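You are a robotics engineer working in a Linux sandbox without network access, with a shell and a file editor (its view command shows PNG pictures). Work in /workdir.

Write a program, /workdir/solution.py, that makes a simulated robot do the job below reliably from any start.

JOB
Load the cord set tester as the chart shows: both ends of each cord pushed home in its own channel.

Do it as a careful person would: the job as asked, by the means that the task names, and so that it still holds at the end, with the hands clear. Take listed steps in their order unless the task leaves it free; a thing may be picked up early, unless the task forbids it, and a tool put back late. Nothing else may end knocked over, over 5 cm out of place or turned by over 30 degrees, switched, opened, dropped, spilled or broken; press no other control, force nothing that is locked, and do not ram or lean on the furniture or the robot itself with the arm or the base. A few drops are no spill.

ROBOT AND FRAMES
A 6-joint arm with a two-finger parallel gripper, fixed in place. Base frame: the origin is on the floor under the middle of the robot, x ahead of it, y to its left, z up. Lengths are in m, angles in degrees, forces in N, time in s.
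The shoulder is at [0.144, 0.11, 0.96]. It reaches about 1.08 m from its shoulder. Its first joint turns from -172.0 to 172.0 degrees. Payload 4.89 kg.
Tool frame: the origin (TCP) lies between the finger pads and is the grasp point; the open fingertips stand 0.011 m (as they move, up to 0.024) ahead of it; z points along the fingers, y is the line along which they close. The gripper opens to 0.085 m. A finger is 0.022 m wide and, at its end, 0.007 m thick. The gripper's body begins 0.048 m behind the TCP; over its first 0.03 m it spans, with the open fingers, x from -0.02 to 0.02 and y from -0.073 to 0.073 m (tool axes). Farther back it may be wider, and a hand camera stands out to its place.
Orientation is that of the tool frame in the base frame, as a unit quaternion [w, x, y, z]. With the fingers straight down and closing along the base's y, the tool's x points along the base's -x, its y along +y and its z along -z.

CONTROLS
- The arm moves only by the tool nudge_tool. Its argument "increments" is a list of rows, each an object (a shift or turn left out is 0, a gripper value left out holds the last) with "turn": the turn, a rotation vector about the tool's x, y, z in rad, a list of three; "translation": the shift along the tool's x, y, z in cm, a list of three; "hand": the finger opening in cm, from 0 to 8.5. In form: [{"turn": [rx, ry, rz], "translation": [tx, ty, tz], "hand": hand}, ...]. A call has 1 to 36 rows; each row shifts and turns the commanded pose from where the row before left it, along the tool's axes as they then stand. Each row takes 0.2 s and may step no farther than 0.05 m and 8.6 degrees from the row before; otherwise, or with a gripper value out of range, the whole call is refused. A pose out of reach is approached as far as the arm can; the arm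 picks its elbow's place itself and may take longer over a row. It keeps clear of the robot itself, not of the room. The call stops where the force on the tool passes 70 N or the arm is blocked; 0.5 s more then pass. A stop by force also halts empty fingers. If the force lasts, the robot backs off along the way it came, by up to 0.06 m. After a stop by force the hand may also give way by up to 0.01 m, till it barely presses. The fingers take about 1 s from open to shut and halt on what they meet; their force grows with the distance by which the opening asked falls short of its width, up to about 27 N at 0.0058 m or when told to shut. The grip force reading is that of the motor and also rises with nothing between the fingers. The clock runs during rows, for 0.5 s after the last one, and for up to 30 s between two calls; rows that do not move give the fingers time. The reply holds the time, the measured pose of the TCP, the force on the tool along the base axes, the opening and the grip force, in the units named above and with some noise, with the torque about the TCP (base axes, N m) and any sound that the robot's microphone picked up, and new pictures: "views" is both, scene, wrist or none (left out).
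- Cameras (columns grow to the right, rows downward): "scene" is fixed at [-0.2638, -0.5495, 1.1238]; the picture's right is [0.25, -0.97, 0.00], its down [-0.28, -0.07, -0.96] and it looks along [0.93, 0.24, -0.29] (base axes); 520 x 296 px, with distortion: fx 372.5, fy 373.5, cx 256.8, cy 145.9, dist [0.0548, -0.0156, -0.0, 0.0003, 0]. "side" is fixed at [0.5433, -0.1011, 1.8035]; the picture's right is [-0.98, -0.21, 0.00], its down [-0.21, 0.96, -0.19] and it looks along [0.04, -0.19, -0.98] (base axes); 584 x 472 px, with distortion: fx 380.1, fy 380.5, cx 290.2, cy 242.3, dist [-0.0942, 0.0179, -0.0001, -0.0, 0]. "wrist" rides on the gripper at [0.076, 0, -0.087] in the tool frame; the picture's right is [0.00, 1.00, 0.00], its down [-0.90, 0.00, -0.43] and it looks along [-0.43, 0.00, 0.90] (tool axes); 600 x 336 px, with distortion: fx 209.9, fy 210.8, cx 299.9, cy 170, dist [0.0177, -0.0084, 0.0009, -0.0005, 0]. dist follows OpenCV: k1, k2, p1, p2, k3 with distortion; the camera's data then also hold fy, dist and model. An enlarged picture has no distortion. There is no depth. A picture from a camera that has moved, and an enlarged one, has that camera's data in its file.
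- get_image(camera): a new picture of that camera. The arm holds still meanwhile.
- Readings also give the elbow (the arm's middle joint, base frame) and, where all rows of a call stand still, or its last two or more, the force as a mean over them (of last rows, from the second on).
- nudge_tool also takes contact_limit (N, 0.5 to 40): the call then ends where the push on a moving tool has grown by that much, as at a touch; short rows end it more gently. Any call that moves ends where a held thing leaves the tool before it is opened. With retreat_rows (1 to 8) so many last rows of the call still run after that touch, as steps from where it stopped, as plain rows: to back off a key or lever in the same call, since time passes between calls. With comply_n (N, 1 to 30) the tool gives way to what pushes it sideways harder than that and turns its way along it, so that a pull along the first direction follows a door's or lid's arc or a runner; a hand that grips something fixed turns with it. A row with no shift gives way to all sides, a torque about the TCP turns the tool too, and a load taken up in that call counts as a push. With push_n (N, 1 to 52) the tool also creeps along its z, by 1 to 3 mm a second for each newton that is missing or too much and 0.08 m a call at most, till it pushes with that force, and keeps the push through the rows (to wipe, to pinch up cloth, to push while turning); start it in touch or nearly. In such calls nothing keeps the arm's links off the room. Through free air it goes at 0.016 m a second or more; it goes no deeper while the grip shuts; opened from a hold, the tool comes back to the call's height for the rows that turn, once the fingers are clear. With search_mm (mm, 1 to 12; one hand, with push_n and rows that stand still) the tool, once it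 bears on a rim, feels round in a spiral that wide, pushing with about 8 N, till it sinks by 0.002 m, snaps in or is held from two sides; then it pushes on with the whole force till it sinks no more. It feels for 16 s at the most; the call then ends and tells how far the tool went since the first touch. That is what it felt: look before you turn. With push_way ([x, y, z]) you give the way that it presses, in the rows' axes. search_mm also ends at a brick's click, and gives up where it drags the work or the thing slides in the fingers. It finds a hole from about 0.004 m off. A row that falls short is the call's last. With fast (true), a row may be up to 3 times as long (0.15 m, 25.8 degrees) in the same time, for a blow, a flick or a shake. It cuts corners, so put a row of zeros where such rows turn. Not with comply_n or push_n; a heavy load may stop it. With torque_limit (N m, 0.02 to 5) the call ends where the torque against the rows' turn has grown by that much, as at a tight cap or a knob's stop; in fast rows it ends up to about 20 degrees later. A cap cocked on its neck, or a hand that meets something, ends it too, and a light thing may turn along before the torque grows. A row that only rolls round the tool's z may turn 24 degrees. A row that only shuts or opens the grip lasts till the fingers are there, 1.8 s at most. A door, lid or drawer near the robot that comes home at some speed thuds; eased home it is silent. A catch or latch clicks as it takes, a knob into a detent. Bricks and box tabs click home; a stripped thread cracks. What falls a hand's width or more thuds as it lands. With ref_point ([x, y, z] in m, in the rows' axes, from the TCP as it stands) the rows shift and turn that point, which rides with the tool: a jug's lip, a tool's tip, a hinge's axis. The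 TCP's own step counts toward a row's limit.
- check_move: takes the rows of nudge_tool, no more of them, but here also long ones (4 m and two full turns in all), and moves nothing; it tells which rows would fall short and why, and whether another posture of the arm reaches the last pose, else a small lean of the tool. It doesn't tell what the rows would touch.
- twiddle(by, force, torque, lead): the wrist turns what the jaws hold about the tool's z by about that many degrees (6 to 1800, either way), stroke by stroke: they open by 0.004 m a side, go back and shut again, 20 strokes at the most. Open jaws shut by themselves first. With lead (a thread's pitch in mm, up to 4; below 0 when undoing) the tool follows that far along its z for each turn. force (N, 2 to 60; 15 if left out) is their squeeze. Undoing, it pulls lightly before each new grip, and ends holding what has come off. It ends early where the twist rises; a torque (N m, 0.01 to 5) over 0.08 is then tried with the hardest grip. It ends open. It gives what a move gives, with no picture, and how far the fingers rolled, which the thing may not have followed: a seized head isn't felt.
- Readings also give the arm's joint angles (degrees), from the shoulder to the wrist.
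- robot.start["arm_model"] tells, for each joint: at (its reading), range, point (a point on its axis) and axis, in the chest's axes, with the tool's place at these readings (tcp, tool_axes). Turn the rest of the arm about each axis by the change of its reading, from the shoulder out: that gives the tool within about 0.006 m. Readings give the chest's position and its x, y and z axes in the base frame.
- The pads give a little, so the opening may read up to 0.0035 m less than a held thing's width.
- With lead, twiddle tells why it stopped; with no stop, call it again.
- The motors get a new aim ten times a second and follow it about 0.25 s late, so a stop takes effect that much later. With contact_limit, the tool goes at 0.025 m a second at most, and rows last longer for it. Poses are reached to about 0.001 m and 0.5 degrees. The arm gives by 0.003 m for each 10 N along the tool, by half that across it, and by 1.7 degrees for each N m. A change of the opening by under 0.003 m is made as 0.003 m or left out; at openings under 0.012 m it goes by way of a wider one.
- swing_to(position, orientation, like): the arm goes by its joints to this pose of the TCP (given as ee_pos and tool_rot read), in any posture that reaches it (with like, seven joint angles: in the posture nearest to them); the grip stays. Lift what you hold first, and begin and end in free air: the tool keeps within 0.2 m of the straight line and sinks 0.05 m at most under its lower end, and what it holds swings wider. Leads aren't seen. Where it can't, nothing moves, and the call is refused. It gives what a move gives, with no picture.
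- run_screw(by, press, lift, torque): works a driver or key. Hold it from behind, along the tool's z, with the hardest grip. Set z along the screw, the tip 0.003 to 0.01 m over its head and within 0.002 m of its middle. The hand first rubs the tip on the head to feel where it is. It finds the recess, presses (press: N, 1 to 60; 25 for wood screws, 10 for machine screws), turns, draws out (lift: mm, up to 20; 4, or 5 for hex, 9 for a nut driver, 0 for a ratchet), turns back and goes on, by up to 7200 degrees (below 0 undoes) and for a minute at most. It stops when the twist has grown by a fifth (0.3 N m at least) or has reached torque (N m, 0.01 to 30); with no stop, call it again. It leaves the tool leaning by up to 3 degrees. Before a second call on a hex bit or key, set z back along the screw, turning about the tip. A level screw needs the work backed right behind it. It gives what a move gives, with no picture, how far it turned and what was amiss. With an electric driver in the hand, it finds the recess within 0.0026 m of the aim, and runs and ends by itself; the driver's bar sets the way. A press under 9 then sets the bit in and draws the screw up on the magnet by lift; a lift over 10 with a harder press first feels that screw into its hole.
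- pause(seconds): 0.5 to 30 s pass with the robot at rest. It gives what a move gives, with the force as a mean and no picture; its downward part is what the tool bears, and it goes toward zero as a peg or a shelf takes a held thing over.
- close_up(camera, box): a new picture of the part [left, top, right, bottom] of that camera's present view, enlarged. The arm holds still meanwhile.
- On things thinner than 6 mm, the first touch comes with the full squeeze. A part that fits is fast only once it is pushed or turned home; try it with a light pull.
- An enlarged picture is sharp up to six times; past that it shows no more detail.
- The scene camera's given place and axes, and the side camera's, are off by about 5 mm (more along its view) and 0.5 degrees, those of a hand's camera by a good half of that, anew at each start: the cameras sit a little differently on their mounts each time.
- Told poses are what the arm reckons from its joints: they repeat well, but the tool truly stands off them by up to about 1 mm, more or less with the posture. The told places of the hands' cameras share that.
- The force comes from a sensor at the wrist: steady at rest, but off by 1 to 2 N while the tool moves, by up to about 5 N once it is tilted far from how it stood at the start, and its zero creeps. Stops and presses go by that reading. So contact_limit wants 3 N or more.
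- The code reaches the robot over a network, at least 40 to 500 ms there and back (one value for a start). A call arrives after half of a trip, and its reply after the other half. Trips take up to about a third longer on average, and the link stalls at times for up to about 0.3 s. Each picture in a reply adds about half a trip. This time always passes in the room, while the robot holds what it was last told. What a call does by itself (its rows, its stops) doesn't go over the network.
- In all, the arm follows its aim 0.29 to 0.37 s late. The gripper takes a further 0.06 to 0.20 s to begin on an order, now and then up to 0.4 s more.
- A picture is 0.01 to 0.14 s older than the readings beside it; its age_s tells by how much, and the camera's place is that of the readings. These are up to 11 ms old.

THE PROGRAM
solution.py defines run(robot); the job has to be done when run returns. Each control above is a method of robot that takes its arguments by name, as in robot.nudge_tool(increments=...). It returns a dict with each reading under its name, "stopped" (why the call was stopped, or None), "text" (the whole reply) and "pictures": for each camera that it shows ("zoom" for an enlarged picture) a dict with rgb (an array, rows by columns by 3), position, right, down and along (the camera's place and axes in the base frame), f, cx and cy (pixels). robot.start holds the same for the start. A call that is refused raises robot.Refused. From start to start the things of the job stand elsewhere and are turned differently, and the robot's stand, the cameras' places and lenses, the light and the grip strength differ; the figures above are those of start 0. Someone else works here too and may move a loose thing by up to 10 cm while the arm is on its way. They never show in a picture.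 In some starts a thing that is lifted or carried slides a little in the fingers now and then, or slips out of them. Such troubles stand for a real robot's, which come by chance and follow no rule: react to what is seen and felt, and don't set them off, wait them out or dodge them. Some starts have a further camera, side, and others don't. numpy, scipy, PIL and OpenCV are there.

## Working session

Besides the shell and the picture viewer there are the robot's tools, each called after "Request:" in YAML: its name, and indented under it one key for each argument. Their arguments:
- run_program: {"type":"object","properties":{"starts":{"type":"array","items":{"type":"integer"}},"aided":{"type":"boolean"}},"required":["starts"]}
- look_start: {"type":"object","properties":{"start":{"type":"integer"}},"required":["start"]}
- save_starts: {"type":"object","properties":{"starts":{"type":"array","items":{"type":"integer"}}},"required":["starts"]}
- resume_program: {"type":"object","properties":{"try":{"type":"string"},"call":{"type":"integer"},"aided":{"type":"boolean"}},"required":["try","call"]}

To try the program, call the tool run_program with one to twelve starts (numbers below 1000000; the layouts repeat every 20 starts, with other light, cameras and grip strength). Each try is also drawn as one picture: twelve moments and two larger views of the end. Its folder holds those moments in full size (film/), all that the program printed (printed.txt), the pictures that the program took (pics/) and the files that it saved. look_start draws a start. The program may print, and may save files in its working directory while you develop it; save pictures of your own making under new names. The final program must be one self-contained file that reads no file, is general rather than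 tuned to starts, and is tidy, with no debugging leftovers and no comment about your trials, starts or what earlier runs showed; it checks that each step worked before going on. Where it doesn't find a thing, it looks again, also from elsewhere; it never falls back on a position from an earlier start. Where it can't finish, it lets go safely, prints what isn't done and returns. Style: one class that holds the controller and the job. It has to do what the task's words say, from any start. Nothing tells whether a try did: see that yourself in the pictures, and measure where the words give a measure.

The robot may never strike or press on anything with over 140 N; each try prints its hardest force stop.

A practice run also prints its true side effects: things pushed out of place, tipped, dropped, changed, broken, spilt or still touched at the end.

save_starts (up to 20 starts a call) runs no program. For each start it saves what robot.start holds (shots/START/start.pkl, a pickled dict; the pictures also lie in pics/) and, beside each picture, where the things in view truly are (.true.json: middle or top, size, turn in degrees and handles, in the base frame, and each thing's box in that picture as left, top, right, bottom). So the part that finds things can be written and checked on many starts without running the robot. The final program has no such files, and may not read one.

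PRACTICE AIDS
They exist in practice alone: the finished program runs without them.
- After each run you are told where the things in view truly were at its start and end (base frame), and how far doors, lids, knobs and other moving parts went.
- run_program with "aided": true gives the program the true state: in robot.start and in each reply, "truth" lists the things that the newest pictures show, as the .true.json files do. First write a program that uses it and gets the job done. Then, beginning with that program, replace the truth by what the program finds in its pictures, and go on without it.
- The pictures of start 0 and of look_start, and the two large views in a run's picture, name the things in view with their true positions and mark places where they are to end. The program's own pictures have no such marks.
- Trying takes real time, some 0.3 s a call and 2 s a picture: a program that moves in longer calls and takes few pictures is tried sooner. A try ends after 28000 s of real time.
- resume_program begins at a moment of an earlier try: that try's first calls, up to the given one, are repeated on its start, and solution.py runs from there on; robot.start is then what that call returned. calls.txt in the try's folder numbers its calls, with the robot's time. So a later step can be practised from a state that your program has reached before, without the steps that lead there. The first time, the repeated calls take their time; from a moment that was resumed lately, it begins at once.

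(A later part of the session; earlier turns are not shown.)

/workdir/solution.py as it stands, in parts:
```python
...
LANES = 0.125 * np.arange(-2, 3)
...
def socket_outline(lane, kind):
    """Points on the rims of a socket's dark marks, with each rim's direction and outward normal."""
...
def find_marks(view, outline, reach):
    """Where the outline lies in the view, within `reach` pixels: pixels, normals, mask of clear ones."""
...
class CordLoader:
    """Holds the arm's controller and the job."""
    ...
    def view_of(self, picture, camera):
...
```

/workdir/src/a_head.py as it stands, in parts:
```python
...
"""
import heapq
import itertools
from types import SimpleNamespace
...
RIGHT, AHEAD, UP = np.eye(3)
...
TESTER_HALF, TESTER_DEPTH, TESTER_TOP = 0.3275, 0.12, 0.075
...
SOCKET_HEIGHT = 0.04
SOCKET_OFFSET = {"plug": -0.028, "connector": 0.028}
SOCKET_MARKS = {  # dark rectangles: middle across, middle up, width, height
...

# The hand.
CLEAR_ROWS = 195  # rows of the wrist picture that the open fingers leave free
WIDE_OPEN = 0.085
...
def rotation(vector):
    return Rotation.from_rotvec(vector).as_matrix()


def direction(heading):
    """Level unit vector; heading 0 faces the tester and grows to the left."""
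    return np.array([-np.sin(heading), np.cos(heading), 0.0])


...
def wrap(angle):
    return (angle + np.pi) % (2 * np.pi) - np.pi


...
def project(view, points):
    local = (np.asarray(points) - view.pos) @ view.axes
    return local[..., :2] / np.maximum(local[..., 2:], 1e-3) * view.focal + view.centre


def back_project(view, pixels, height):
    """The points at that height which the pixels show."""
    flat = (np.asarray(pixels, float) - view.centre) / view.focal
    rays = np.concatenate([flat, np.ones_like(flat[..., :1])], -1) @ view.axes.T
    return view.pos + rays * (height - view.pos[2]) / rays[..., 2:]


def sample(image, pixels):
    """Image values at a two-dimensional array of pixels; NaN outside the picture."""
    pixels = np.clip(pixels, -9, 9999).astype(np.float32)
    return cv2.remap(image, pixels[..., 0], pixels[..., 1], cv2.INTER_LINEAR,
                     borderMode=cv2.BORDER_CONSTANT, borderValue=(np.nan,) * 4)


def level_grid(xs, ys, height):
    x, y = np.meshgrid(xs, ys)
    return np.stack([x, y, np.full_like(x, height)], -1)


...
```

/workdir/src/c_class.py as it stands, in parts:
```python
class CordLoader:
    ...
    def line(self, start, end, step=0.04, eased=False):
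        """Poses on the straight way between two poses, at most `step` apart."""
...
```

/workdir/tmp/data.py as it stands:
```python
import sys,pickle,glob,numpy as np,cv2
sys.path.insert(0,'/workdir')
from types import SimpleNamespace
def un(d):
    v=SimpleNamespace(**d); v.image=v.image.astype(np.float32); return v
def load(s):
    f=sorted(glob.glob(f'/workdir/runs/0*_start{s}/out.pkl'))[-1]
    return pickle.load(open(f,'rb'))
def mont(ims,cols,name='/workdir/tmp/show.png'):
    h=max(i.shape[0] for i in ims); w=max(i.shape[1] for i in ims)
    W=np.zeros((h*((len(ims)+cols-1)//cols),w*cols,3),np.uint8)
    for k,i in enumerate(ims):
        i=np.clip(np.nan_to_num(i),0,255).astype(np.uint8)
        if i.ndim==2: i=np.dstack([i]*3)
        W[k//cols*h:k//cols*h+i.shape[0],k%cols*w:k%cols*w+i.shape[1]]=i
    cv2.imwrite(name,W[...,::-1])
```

```bash
cd /workdir && cat > src/b_vision.py <<'EOF'


def label_colours(image):
    """For each pixel the index in SHADES of the nearest shade, once the table's blue is made true."""
    image = np.nan_to_num(image)
    blue = (image[..., 2] > 1.4 * image[..., 0]) & (image[..., 2] > image[..., 1]) & (image[..., 2] > 60)
    if blue.sum() > 200:
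        image = image * (SHADES["table"][0] / np.median(image[blue], 0))
    distances = []
    for colour, darkest, lightest in SHADES.values():
        level = np.clip(image @ colour / np.dot(colour, colour), darkest, lightest)
        distances.append(np.linalg.norm(image - level[..., None] * colour, axis=-1))
    return np.argmin(distances, 0)


def table_map(view, xs, ys, height=CORD_RADIUS):
    """The view's colour labels on a level grid; -1 where it shows nothing."""
    grid = level_grid(xs, ys, height)
    image = sample(view.image, project(view, grid))
    labels = np.where(np.isnan(image[..., 0]), -1, label_colours(image))
    return SimpleNamespace(view=view, grid=grid, labels=labels, cell=xs[1] - xs[0])


def disk(radius):
    return cv2.getStructuringElement(cv2.MORPH_ELLIPSE, (2 * round(radius) + 1,) * 2)


def end_solids(kind):
    """Corners of an end's convex parts (body, boot, then pins), about its body's middle; it points along y."""
    size = END_SIZE[kind]
    signs = np.array(list(itertools.product((-1, 1), repeat=3)))
    arc = np.linspace(0, np.pi / 2, 5)
    octant = np.array([[np.cos(a) * np.cos(b), np.sin(a) * np.cos(b), np.sin(b)] for a in arc for b in arc])
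    body = ((size / 2 - 0.0032 + 0.0032 * octant) * signs[:, None]).reshape(-1, 3)
    boot = np.array([[radius * np.cos(a), y - size[1] / 2, radius * np.sin(a)]
                     for y, radius in ((0, 0.0052), (-0.012, 0.0034)) for a in np.arange(16) * np.pi / 8])
    pins = [signs * np.array(pin) / 2 + [x, (size[1] + pin[1]) / 2, 0] for x, pin in END_PINS[kind]]
    return [body, boot, *pins]


def end_shadow(seen, kind, middle, heading, corner, shape):
    """The cells that an end's coloured parts cover, in a patch of the map that begins at `corner`."""
    shadow = np.zeros(shape, np.uint8)
    for solid in end_solids(kind)[:2 if kind == "plug" else 3]:
        points = middle + solid @ rotation(heading * UP).T
        cells = (back_project(seen.view, project(seen.view, points), corner[2]) - corner)[:, :2] / seen.cell
        cv2.fillConvexPoly(shadow, cv2.convexHull(np.round(16 * cells).astype(np.int32)), 1, shift=4)
    return shadow


def find_end(seen, mask, kind):
    """The end of that kind which fits the mask best, lying flat on the table; it is struck from the mask."""
    thick = cv2.morphologyEx(mask, cv2.MORPH_OPEN, disk(0.005 / seen.cell))
    if not thick.any():
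        return None
    half = round(0.042 / seen.cell)
    rows, columns = np.nonzero(thick)
    window = np.s_[max(rows.min() - half, 0):rows.max() + half, max(columns.min() - half, 0):columns.max() + half]
    patch, places = mask[window].astype(np.float32), seen.grid[window]
    around = np.array([*seen.grid[rows, columns].mean(0)[:2], END_SIZE[kind][2] / 2])
    corner = np.array([*(around[:2] - half * seen.cell), seen.grid[0, 0, 2]])

    def attempt(heading):
        shadow = end_shadow(seen, kind, around, heading, corner, (2 * half + 1,) * 2)
        kernel = (2.0 * shadow - cv2.dilate(shadow, disk(0.004 / seen.cell))) / shadow.sum()
        scores = cv2.filter2D(patch, -1, kernel, borderType=cv2.BORDER_CONSTANT)
        best = scores > scores.max() - 0.01
        best &= np.linalg.norm(places - places.reshape(-1, 3)[scores.argmax()], axis=2) < 0.004
        return SimpleNamespace(kind=kind, score=scores.max(), heading=wrap(heading),
                               middle=np.array([*places[best].mean(0)[:2], around[2]]))

    end = max(map(attempt, np.radians(np.arange(-180, 180, 12))), key=lambda fit: fit.score)
    end = max(map(attempt, end.heading + np.radians(np.arange(-8, 9, 2))), key=lambda fit: fit.score)
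    if end.score < 0.5:
        return None
    mask[cv2.dilate(end_shadow(seen, kind, end.middle, end.heading, seen.grid[0, 0], mask.shape), disk(1)) > 0] = 0
    return end


def cheapest_ways(cost, start):
    """Dijkstra over a grid of costs from one cell: total cost and predecessor of each cell."""
    index = np.arange(cost.size).reshape(cost.shape)
    pairs = [(index[:, 1:], index[:, :-1], 1), (index[1:], index[:-1], 1),
             (index[1:, 1:], index[:-1, :-1], 2 ** 0.5), (index[1:, :-1], index[:-1, 1:], 2 ** 0.5)]
    first, second = (np.concatenate([pair[k].ravel() for pair in pairs]) for k in (0, 1))
    length = np.concatenate([np.full(pair[0].size, pair[2]) for pair in pairs])
    weight = length * (cost.ravel()[first] + cost.ravel()[second]) / 2
    graph = coo_matrix((weight, (first, second)), (cost.size, cost.size))
    return dijkstra(graph, directed=False, indices=start, return_predecessors=True)


def trace_cord(seen, colour):
    """A loose cord: its ends, its course from plug to connector, and the cords that lie over it."""
    own = (seen.labels == COLOURS.index(colour)).astype(np.uint8)
    rest = own.copy()
    ends = {kind: find_end(seen, rest, kind) for kind in ("connector", "plug")}
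    if None in ends.values():
        return None
    cords = ((seen.labels >= 0) & (seen.labels < len(COLOURS))).astype(np.uint8)
    cost = np.where(cv2.dilate(cords, disk(2)), 8.0, 40.0)
    cost = np.where(own, 2 - cv2.GaussianBlur(own.astype(np.float32), (0, 0), 1.5), cost)
    points = seen.grid.reshape(-1, 3)
    boots = [np.linalg.norm(points - (ends[kind].middle - 0.027 * direction(ends[kind].heading)), axis=1).argmin()
             for kind in ("plug", "connector")]
    totals, previous = cheapest_ways(cost, boots)

    def way(side, cell):
        cells = [cell]
        while cells[-1] != boots[side]:
            cells.append(previous[side, cells[-1]])
        return cells

    def course_of(cells):
        course = ndimage.gaussian_filter1d(points[cells], 4, axis=0, mode="nearest")
        return course, np.append(0, np.cumsum(np.linalg.norm(np.diff(course, axis=0), axis=1)))

    cells = way(1, boots[0])
    if course_of(cells)[1][-1] < 0.8 * CORD_LENGTH:  # it touches itself: go by way of its farthest point
        pieces = ndimage.label(cv2.dilate(own, disk(2)))[0].ravel()
        joined = np.isin(pieces, pieces[cells]) & (own.ravel() > 0) & (totals.min(0) * seen.cell < CORD_LENGTH)
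        far = np.where(joined, totals.min(0), 0).argmax()
        cells = way(0, far)[::-1] + way(1, far)
    course, run = course_of(cells)
    on_course = seen.labels.ravel()[cells]
    if not 0.75 < run[-1] / CORD_LENGTH < 1.25 or np.mean(cords.ravel()[cells]) < 0.8:
        return None
    over = {other for k, other in enumerate(COLOURS) if other != colour and np.sum(on_course == k) > 1}
    return SimpleNamespace(colour=colour, ends=ends, course=course, run=run, under=over)


def read_chart(view):
    """The colours of the drawn cords from the chart's first column to its last, or None."""
    top = int(np.clip(project(view, [0, TESTER_DEPTH, TESTER_TOP])[1], 0, view.image.shape[0] / 2)) + 4
    labels, grey = label_colours(view.image)[top:], view.image[top:].mean(2)
    places = {}
    for k, colour in enumerate(COLOURS):
        if colour != "white":
            drawn = cv2.morphologyEx((labels == k).astype(np.float32), cv2.MORPH_OPEN, disk(4))
            weight = cv2.GaussianBlur(drawn, (0, 0), 13)
            if weight.max() < 0.15:
                return None
            places[colour] = np.array(np.unravel_index(weight.argmax(), weight.shape))[::-1]
    order = sorted(places, key=lambda colour: -places[colour][0])  # the wrist camera sees the chart upside down
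    steps = np.diff([places[colour] for colour in order], axis=0)
    pitch = np.sort(steps, 0)[1]
    columns = np.maximum(np.round(steps[:, 0] / min(pitch[0], -1)), 1)
    if columns.sum() > 4 or np.abs(steps - columns[:, None] * pitch).max() > 0.25 * -pitch[0]:
        return None
    if columns.sum() == 4:
        order.insert(columns.argmax() + 1, "white")
        return order
    lines = cv2.blur(cv2.morphologyEx(grey, cv2.MORPH_BLACKHAT, disk(3)), (int(-0.7 * pitch[0]),) * 2)
    before, after = np.nan_to_num(sample(lines, np.array([[places[order[0]] - pitch, places[order[-1]] + pitch]]))[0])
    if max(before, after) < 1.5 * min(before, after):
        return None
    return ["white", *order] if before > after else [*order, "white"]
EOF
python3 - <<'EOF'
p='/workdir/src/a_head.py'; s=open(p).read()
s=s.replace("import heapq\n","")
s=s.replace("# The hand.\n",'''# The cords.
CORD_LENGTH, CORD_RADIUS = 0.345, 0.0023
END_SIZE = {"plug": np.array([0.024, 0.03, 0.018]), "connector": np.array([0.021, 0.03, 0.016])}
END_PINS = {  # middle across, size
    "plug": [(x, (0.0015, 0.016, 0.00635)) for x in (-0.00635, 0.00635)],
    "connector": [(0.0, (0.016, 0.015, 0.008))],
}
SHADES = {  # colour, with the least and most light on it
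    "white": ((243, 243, 242), 0.62, 1.2),
    "orange": ((250, 138, 56), 0.5, 1.2),
    "black": ((52, 54, 56), 0.2, 1.6),
    "red": ((215, 61, 58), 0.45, 1.25),
    "yellow": ((230, 196, 51), 0.5, 1.25),
    "table": ((85, 134, 180), 0.5, 1.35),
    "floor": ((102, 165, 133), 0.5, 1.4),
    "grey": ((125, 128, 132), 0.85, 1.05),
}
COLOURS = list(SHADES)[:5]
TABLE = list(SHADES).index("table")

# The hand.
''')
open(p,'w').write(s)
EOF
cat src/a_head.py src/b_vision.py src/c_class.py > solution.py
cat > tmp/v3.py <<'EOF'
from data import *
import solution as S, time
np.set_printoptions(suppress=True,precision=1,linewidth=200)
pal=np.array([[255,255,255],[255,140,0],[0,0,0],[255,0,0],[255,255,0],[60,110,170],[70,140,100],[128,128,128],[90,0,90]],np.uint8)
ims=[]
for s in range(15):
    o=load(s); R=S.rotation(-o['turn']*S.UP); t0=time.time()
    T={t['name']:t for a in (0.28,0,-0.28) for t in o['truth',a]}
    maps={a:S.table_map(un(o['s',a]),np.arange(max(a-0.3,-0.6),min(a+0.3,0.52),0.001),np.arange(-0.4,0,0.001)) for a in (-0.28,0,0.28)}
    pic={a:pal[m.labels].copy() for a,m in maps.items()}; line=[]
    for c in S.COLOURS:
        p=R@(np.array(T[c+' cord']['centre'])-o['origin']); a=min(maps,key=lambda a:abs(a-p[0])); m=maps[a]
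        cord=S.trace_cord(m,c)
        if cord is None: line.append(c+' NONE'); continue
        px=lambda P:np.round((P-m.grid[0,0])[...,:2]/m.cell).astype(np.int32)
        cv2.polylines(pic[a],[px(cord.course)],False,(255,0,255),1); cv2.circle(pic[a],tuple(px(cord.course[np.searchsorted(cord.run,cord.run[-1]/2)])),5,(0,255,255),1)
        e=[]
        for k,end in cord.ends.items():
            t=T[c+' '+k]; q=R@(np.array(t['centre'])-o['origin']); h=S.wrap(np.radians(t['yaw'])-o['turn']); q=q-0.002*S.direction(h)
            e.append('%.2f/%.0f/%.0f'%(end.score,np.linalg.norm((end.middle-q)[:2])*1000,np.degrees(S.wrap(end.heading-h))))
        line.append(f"{c[0]} {' '.join(e)} L{cord.run[-1]*1000:.0f}{''.join('<'+u[0] for u in cord.under)}")
    print(s,' | '.join(line),'%.1fs'%(time.time()-t0), ''.join(c[0] for c in (S.read_chart(un(o['chartz'])) or '-')))
    W=np.hstack([pic[-0.28][:,100:460],pic[0][:,160:440],pic[0.28][:,160:480]])[::-1]
    if s in (2,5,6,7,8,11,12,13): ims.append(W)
mont(ims,2)
EOF
cd tmp && python3 v3.py
```

```text
0 white NONE | o 0.87/2/0 0.90/2/2 L345 | b 0.86/3/0 0.85/2/0 L388 | r 0.85/2/1 0.86/2/-3 L343 | y 0.87/1/-1 0.90/2/3 L345 3.1s wobry
1 w 0.83/4/0 0.76/6/-8 L349 | o 0.86/1/0 0.88/1/-2 L342 | b 0.83/2/0 0.87/1/0 L342 | r 0.86/1/-1 0.85/1/0 L343 | y 0.86/1/2 0.89/1/0 L346 3.1s wobry
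2 w 0.84/6/-1 0.78/8/-3 L350 | o 0.87/4/0 0.87/3/-2 L344 | b 0.83/3/1 0.84/2/-1 L354 | r 0.84/4/-1 0.85/3/-3 L343 | y 0.89/4/-1 0.88/3/-1 L345 3.1s wobry
3 w 0.88/2/-2 0.82/1/2 L345 | o 0.86/2/2 0.89/2/0 L346 | b 0.87/4/-1 0.79/5/3 L349 | r 0.85/3/-3 0.84/2/-3 L344<b | y 0.90/4/-2 0.88/3/-2 L343 3.7s wobry
4 w 0.85/5/-1 0.83/5/-3 L349 | o 0.91/3/1 0.89/3/-1 L345 | b 0.83/1/0 0.87/2/1 L343 | r 0.86/4/0 0.88/2/2 L341 | y 0.90/3/0 0.90/3/-2 L344 3.2s wobry
5 w 0.82/8/-1 0.77/9/-5 L351 | o 0.91/3/0 0.93/3/0 L343 | b 0.87/2/1 0.84/4/5 L342 | r 0.87/2/1 0.88/1/1 L342 | y 0.90/2/-2 0.92/2/2 L344 2.9s wobry
6 w 0.84/7/1 0.77/9/-3 L352 | o 0.90/5/-1 0.88/4/-1 L346 | b 0.88/1/1 0.81/4/1 L348 | r 0.87/3/0 0.87/2/2 L345 | y 0.88/2/-1 0.91/3/-1 L346 3.7s wobry
7 w 0.83/3/-1 0.76/4/0 L351 | o 0.90/3/-2 0.87/2/-2 L344 | b 0.82/3/2 0.87/2/0 L341 | r 0.87/3/-1 0.87/3/-1 L342 | y 0.88/2/0 0.90/1/2 L346<w 2.8s wobry
8 w 0.89/10/-1 0.82/10/-1 L348 | o 0.87/5/-1 0.90/6/1 L344 | b 0.84/4/-1 0.85/5/3 L344 | r 0.87/5/-1 0.90/3/3 L344 | y 0.88/5/-2 0.90/5/-0 L346 3.3s wobry
9 w 0.82/5/-1 0.76/8/-5 L349<y | o 0.88/1/-3 0.87/2/-3 L343 | b 0.84/2/1 0.87/4/-1 L345 | r 0.87/2/1 0.87/2/-1 L342 | y 0.85/1/0 0.89/1/1 L344<w 3.3s wobry
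10 w 0.83/6/0 0.75/8/-2 L353 | o 0.87/2/0 0.89/2/2 L345 | b 0.89/3/1 0.84/4/3 L343 | r 0.85/1/0 0.86/2/0 L343 | y 0.90/1/-1 0.90/1/-1 L343 3.8s wobry
11 w 0.86/5/0 0.78/6/-1 L346<o | o 0.90/1/0 0.90/0/3 L343<w | b 0.86/2/0 0.86/3/2 L343 | r 0.87/1/-1 0.86/1/1 L342 | y 0.87/1/2 0.90/0/2 L347 3.4s wobry
12 w 0.92/6/-2 0.86/7/-2 L345<o | o 0.86/5/-1 0.89/4/2 L345 | b 0.85/3/2 0.85/4/-3 L345<y | r 0.85/5/2 0.88/4/2 L344 | y 0.89/6/-1 0.92/5/0 L346<b 3.1s wobry
13 w 0.86/1/-2 0.78/1/2 L347 | o 0.86/2/2 0.89/3/2 L347<r | b 0.86/4/1 0.84/3/-1 L343 | r 0.86/3/-1 0.87/3/4 L343<o | y 0.90/3/0 0.91/3/0 L344<b 3.0s wobry
14 w 0.81/4/3 0.77/6/-5 L352<y | o 0.86/1/-2 0.86/0/-2 L343 | b 0.87/1/0 0.84/1/-4 L343 | r 0.86/0/3 0.86/0/-1 L343 | y 0.86/1/2 0.88/0/1 L346 2.9s wobry
```

View /workdir/tmp/show.png

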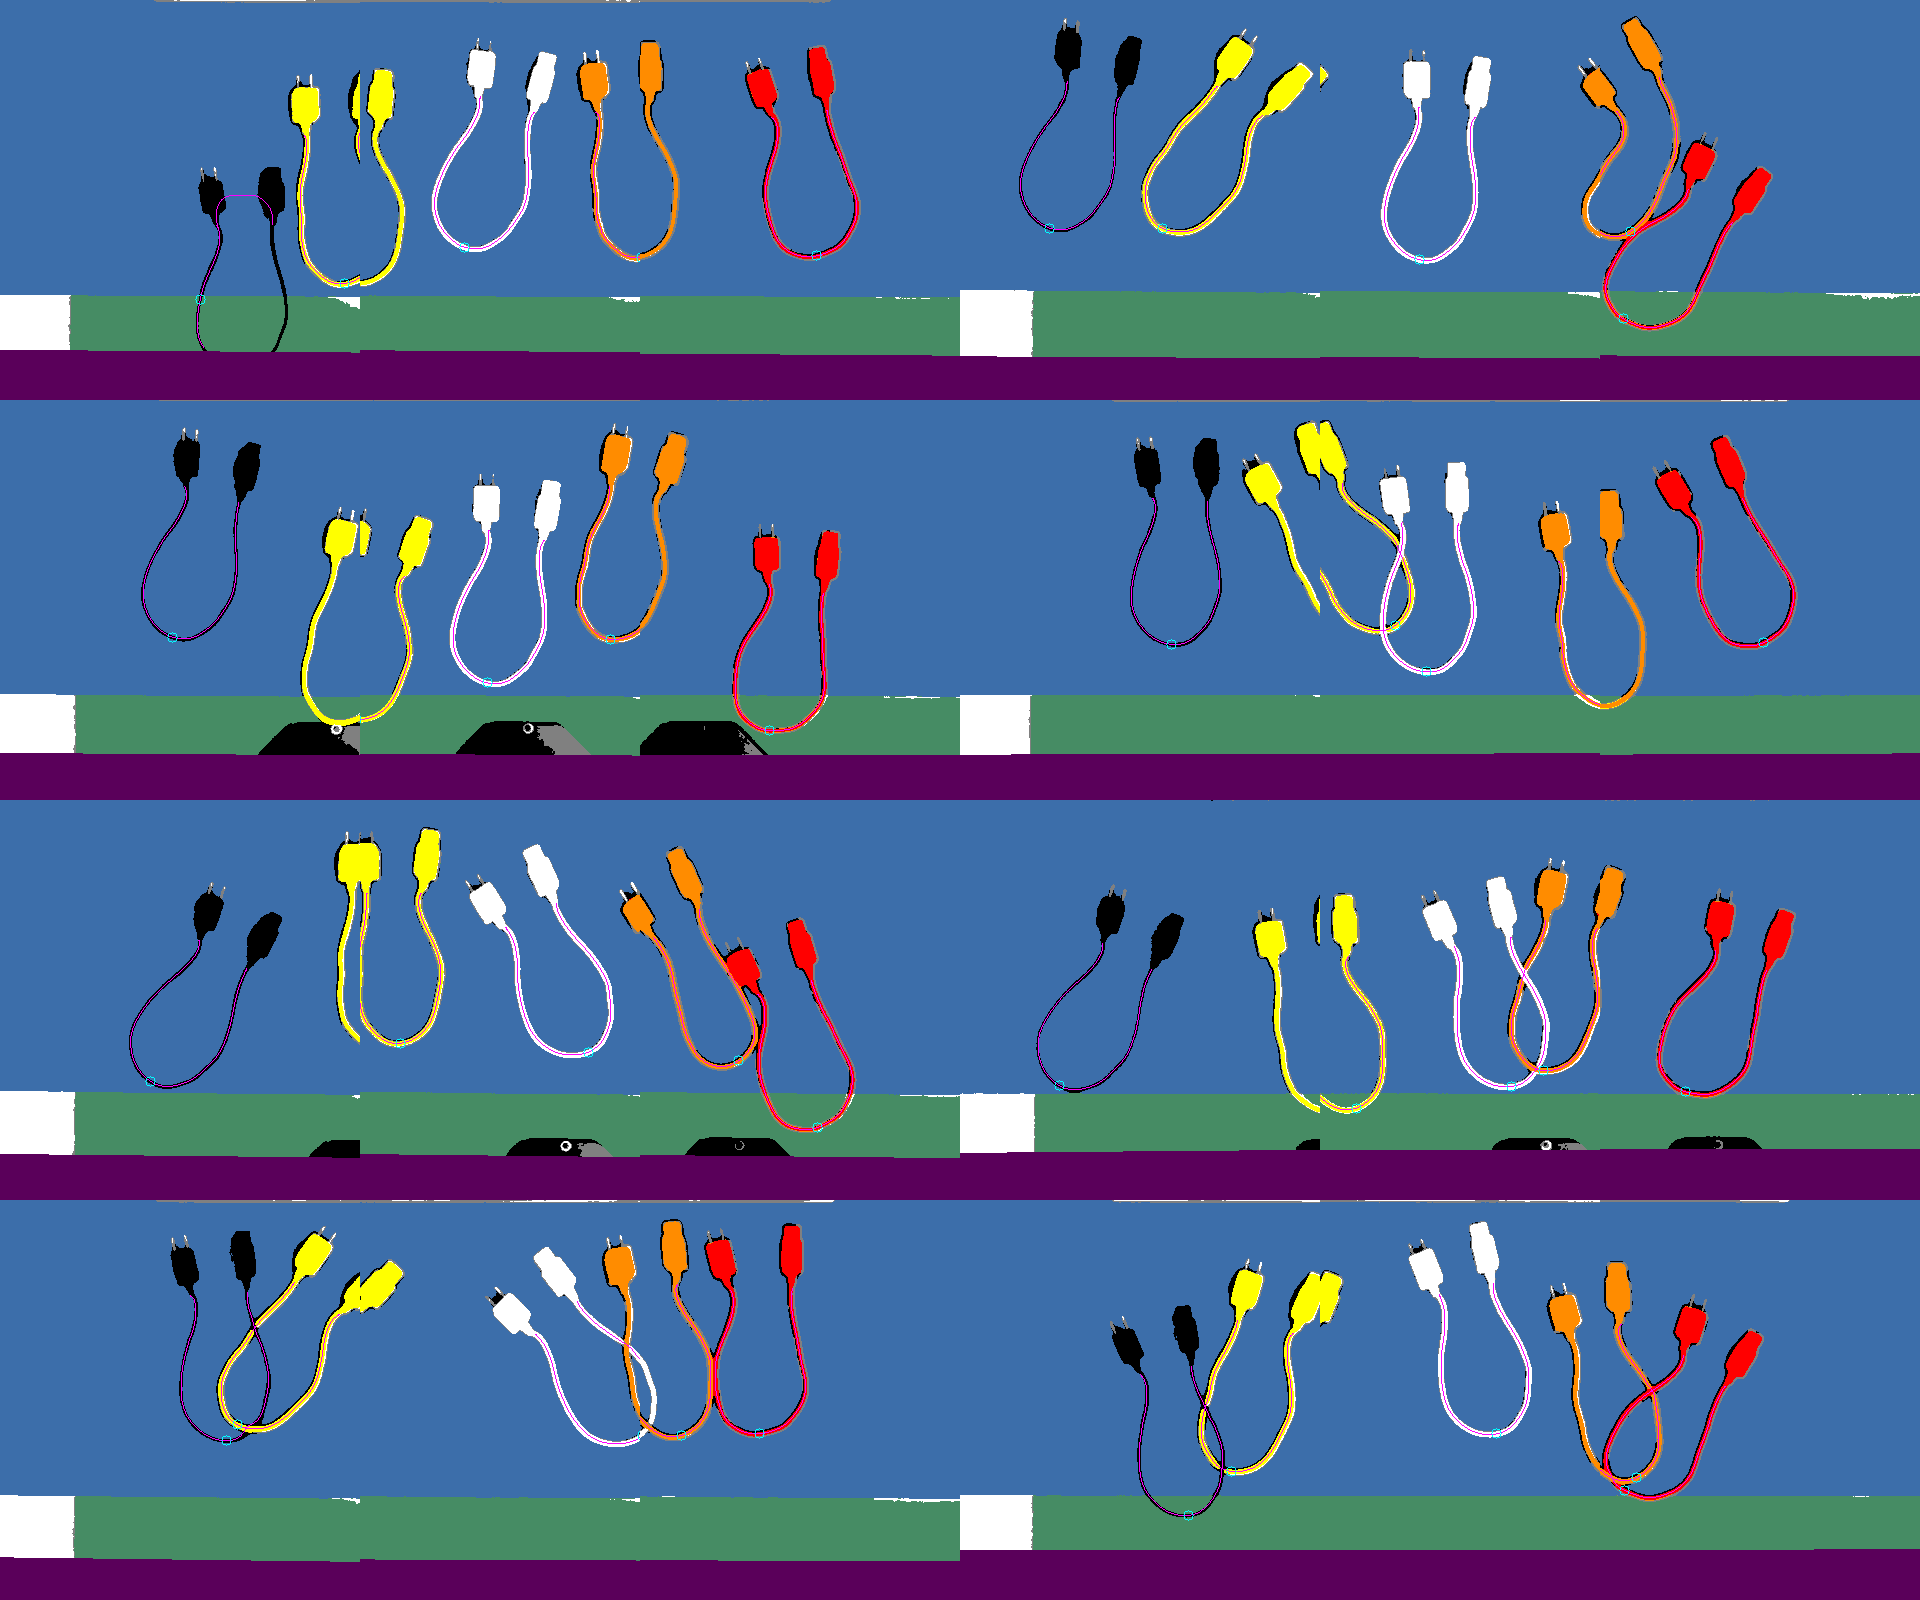

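```bash
cd /workdir && python3 - <<'EOF'
p='src/b_vision.py'; s=open(p).read()
old=s[s.index("def find_end("):s.index("def cheapest_ways")]
new='''def thick_spots(seen, mask):
    """Cells at the middle of those thick parts of the mask that are about as large as one end or two."""
    thick = cv2.morphologyEx(mask, cv2.MORPH_OPEN, disk(0.005 / seen.cell))
    _, _, stats, middles = cv2.connectedComponentsWithStats(thick)
    areas = stats[:, cv2.CC_STAT_AREA] * seen.cell ** 2
    return [(round(middles[k, 1]), round(middles[k, 0])) for k in np.argsort(-areas) if 0.0002 < areas[k] < 0.003][:4]


def find_end(seen, mask, kind):
    """The end of that kind which fits the mask best, lying flat on the table; it is struck from the mask."""
    half = round(0.042 / seen.cell)

    def attempt(spot, heading):
        window = tuple(slice(max(k - 2 * half, 0), k + 2 * half) for k in spot)
        places = seen.grid[window]
        around = np.array([*seen.grid[spot][:2], END_SIZE[kind][2] / 2])
        corner = seen.grid[spot] - np.array([half, half, 0]) * seen.cell
        shadow = end_shadow(seen, kind, around, heading, corner, (2 * half + 1,) * 2)
        kernel = (2.0 * shadow - cv2.dilate(shadow, disk(0.004 / seen.cell))) / shadow.sum()
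        scores = cv2.filter2D(mask[window].astype(np.float32), -1, kernel, borderType=cv2.BORDER_CONSTANT)
        best = scores > scores.max() - 0.01
        best &= np.linalg.norm(places - places.reshape(-1, 3)[scores.argmax()], axis=2) < 0.004
        return SimpleNamespace(kind=kind, spot=spot, score=scores.max(), heading=wrap(heading),
                               middle=np.array([*places[best].mean(0)[:2], around[2]]))

    fits = [attempt(spot, a) for spot in thick_spots(seen, mask) for a in np.radians(np.arange(-180, 180, 12))]
    if not fits:
        return None
    end = max(fits, key=lambda fit: fit.score)
    end = max((attempt(end.spot, end.heading + a) for a in np.radians(np.arange(-8, 9, 2))), key=lambda fit: fit.score)
    if end.score < 0.5:
        return None
    mask[cv2.dilate(end_shadow(seen, kind, end.middle, end.heading, seen.grid[0, 0], mask.shape), disk(1)) > 0] = 0
    return end


'''
s=s.replace(old,new).replace("np.mean(cords.ravel()[cells]) < 0.8","np.mean(cords.ravel()[cells]) < 0.93")
s+='''

def cord_points(cord):
    """Points all over a loose cord, with the corners of its ends."""
    corners = [end.middle + np.vstack(end_solids(kind))[::4] @ rotation(end.heading * UP).T
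               for kind, end in cord.ends.items()]
    return np.vstack([cord.course, *corners])


def taken_span(cord):
    """The stretch along the tester in which no other cord can be laid down because of this one."""
    points = cord_points(cord)
    room = np.interp(points[:, 1], [-0.31, -0.25, -0.19, -0.15], [0.0, 0.048, 0.048, 0.062])
    return (points[:, 0] - room).min(), (points[:, 0] + room).max()


def plan_moves(spans, under, goals, places, detours, slack):
    """Moves (colour, place) that bring each loose cord to its lane with at most so many detours, or None.

    `places` are those at which a cord may be parked, and `slack` is how far cords may crowd each other.
    """
    def free(place, colour, margin):
        return all(not low + slack - margin < place < high - slack + margin
                   for other, (low, high) in spans.items() if other != colour)

    def without(colour):
        return {other: over - {colour} for other, over in under.items() if other != colour}

    if not spans:
        return []
    uppermost = [colour for colour in spans if not under.get(colour)]
    for colour in uppermost:
        if free(goals[colour], colour, 0.01):
            left = [place for place in places if abs(place - goals[colour]) > PARKED_SPAN - 0.01 - slack]
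            others = {other: span for other, span in spans.items() if other != colour}
            rest = plan_moves(others, without(colour), goals, left, detours, slack)
            return None if rest is None else [(colour, goals[colour]), *rest]
    for colour in uppermost if detours else []:
        open_places = np.array([place for place in places if free(place, colour, 0)])
        for stretch in np.split(open_places, 1 + np.flatnonzero(np.diff(open_places) > 0.015)):
            for place in dict.fromkeys(stretch[[len(stretch) // 2, 0, -1]] if len(stretch) else []):
                parked = {**spans, colour: (place - PARKED_SPAN, place + PARKED_SPAN)}
                rest = plan_moves(parked, without(colour), goals, places, detours - 1, slack)
                if rest is not None:
                    return [(colour, place), *rest]
    return None
'''
open(p,'w').write(s)
p='src/a_head.py'; s=open(p).read()
s=s.replace('''    "grey":''','''    "sheen": ((165, 215, 185), 0.8, 1.25),
    "grey":''')
s=s.replace("SHADES = {","PARKED_SPAN = 0.117  # least distance between the middles of two cords laid side by side\nSHADES = {")
open(p,'w').write(s)
EOF
cat src/a_head.py src/b_vision.py src/c_class.py > solution.py
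cd tmp && sed -i 's/\[70,140,100\],\[128/[70,140,100],[120,200,150],[128/' v3.py && cat >> v3.py <<'EOF'
EOF
python3 - <<'EOF'
from data import *
import solution as S, time
for s in range(15):
    o=load(s); R=S.rotation(-o['turn']*S.UP)
    T={t['name']:t for a in (0.28,0,-0.28) for t in o['truth',a]}
    maps={a:S.table_map(un(o['s',a]),np.arange(a-0.36,a+0.36,0.001),np.arange(-0.4,0,0.001)) for a in (-0.28,0,0.28)}
    cords={}; t0=time.time(); err=[]
    for c in S.COLOURS:
        p=R@(np.array(T[c+' cord']['centre'])-o['origin']); a=min(maps,key=lambda a:abs(a-p[0]))
        cord=S.trace_cord(maps[a],c)
        if cord: 
            cords[c]=cord
            for k,end in cord.ends.items():
                t=T[c+' '+k]; q=R@(np.array(t['centre'])-o['origin']); h=S.wrap(np.radians(t['yaw'])-o['turn']); q=q-0.002*S.direction(h); err.append((end.middle-q)[:2])
    t1=time.time()
    goals=dict(zip(S.COLOURS,S.LANES)); spans={c:S.taken_span(k) for c,k in cords.items()}
    under={c:{x for x in k.under if x in cords and c not in cords[x].under} for c,k in cords.items()}
    places=list(np.arange(-0.49,0.456,0.005))
    for det in range(5):
        m=S.plan_moves(spans,under,goals,places,det,0)
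        if m: break
    print(s,len(cords),(np.mean(err,0)*1000).round(1),(np.std(err,0)*1000).round(1),'%.1f %.1f'%(t1-t0,time.time()-t1),m and ' '.join('%s%.3f'%(c[0],x) for c,x in m))
EOF
```

```text
0 4 [-1.2 -1.2] [0.5 0.3] 2.8 0.0 w-0.250 o-0.425 r0.125 y0.250 o-0.125
1 5 [-0.3 -0.7] [0.6 0.5] 2.6 0.0 w-0.450 o0.455 r0.125 y0.250 o-0.125 b0.000 w-0.250
2 4 [ 2.3 -2.7] [0.4 0.5] 3.1 0.0 o-0.370 r0.125 y0.250 o-0.125 w-0.250
3 5 [-0.9 -2.4] [0.6 0.9] 3.1 0.0 w-0.440 b0.000 o-0.290 r0.125 y0.250 o-0.125 w-0.250
4 5 [ 1.  -2.2] [0.7 0.7] 2.8 0.0 w-0.450 b0.000 o-0.305 r0.125 y0.250 o-0.125 w-0.250
5 5 [0.5 2.2] [0.7 0.6] 2.4 0.0 w-0.480 b0.000 o-0.350 r0.125 y0.250 o-0.125 w-0.250
6 5 [ 3.2 -1. ] [1.2 0.5] 2.8 0.0 w-0.440 o-0.005 r0.125 y0.250 o-0.125 b0.000 w-0.250
7 5 [ 0. -2.] [1.  0.5] 2.8 0.0 w-0.430 o0.420 r0.125 y0.250 o-0.125 b0.000 w-0.250
8 5 [4.3 2.4] [1.  0.9] 3.0 0.0 w-0.445 o0.425 r0.125 y0.250 o-0.125 b0.000 w-0.250
9 5 [0.8 1.1] [0.7 0.6] 3.5 0.0 w-0.440 o0.425 r0.125 y0.250 o-0.125 b0.000 w-0.250
10 5 [-0.2  1.7] [0.6 0.4] 2.9 0.0 w-0.485 b0.000 o-0.315 r0.125 y0.250 o-0.125 w-0.250
11 5 [ 0.5 -0.2] [0.8 0.7] 3.2 0.0 w-0.470 o-0.030 r0.125 y0.250 o-0.125 b0.000 w-0.250
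12 5 [ 2.8 -3.3] [0.4 0.6] 2.9 0.0 o-0.430 w0.410 b0.000 r0.125 y0.250 w-0.250 o-0.125
13 5 [-1.7 -2.4] [0.5 0.8] 3.0 0.0 w-0.440 b0.000 o-0.305 r0.125 y0.250 o-0.125 w-0.250
14 5 [0.2 0. ] [0.5 0.5] 2.9 0.0 o-0.430 r0.125 y0.250 w-0.155 b0.000 w-0.250 o-0.125
```

```bash
cd /workdir/tmp && cat >> data.py <<'EOF'
import json
def pic(f):
    d=json.load(open(f[:-4]+'.json')); d['rgb']=cv2.imread(f)[...,::-1].copy(); return d
EOF
python3 - <<'EOF'
from data import *
import solution as S
ims=[]
for s in (5,6,10,12):
    o=load(s); st=pickle.load(open(f'../shots/{s}/start.pkl','rb'))
    class R: start=st
    j=S.CordLoader(R); j.origin=o['origin']; j.turn=o['turn']; j.camera_error=o['err']
    fs=sorted(glob.glob(f'../runs/009_start{s}/pics/*zoom.png'))[:6]
    for f,lane in zip(fs,(0,1,2,2,3,4)):
        p=pic(f); v=j.view_of(p,'wrist')
        outline=np.concatenate([S.socket_outline(S.LANES[lane],k) for k in S.SOCKET_MARKS],1)
        px,n,clear=S.find_marks(v,outline,60); print(s,lane,clear.mean().round(2),(px-S.project(v,outline[0])).mean(0).round(1))
        if clear.mean()<0.8:
            im=v.image.copy()
            for q,c in zip(px,clear): cv2.circle(im,tuple(np.round(q).astype(int)),1,(0,255,0) if c else (255,0,0),-1)
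            ims.append(im)
mont(ims,3)
EOF
```

```text
5 0 1.0 [-0.1 -0.1]
5 1 1.0 [1.9 2.1]
5 2 1.0 [-1.2  0.2]
5 2 1.0 [0.9 0.8]
5 3 1.0 [ 0.9 -1. ]
5 4 1.0 [1.  1.8]
6 0 1.0 [-1.1  0. ]
6 1 0.96 [-1.4  0.9]
6 2 1.0 [-1.1 -0.1]
6 2 1.0 [1.1 0.8]
6 3 1.0 [0.1 0.1]
6 4 1.0 [-1.3 -0.1]
10 0 1.0 [-0.2 -0. ]
10 1 1.0 [1.7 1.8]
10 2 1.0 [-1.1 -0.8]
10 2 1.0 [0.8 0.9]
10 3 1.0 [ 0.  -0.9]
10 4 1.0 [0.1 0.9]
12 0 1.0 [-0.1  0.1]
12 1 1.0 [-0.   0.1]
12 2 1.0 [-1.8 -0.8]
12 2 1.0 [0.8 0.9]
12 3 1.0 [0.2 0.9]
12 4 1.0 [-1.1 -0.2]Traceback (most recent call last):
  File "<stdin>", line 17, in <module>
  File "/workdir/tmp/data.py", line 10, in mont
    h=max(i.shape[0] for i in ims); w=max(i.shape[1] for i in ims)
ValueError: max() iterable argument is empty
```

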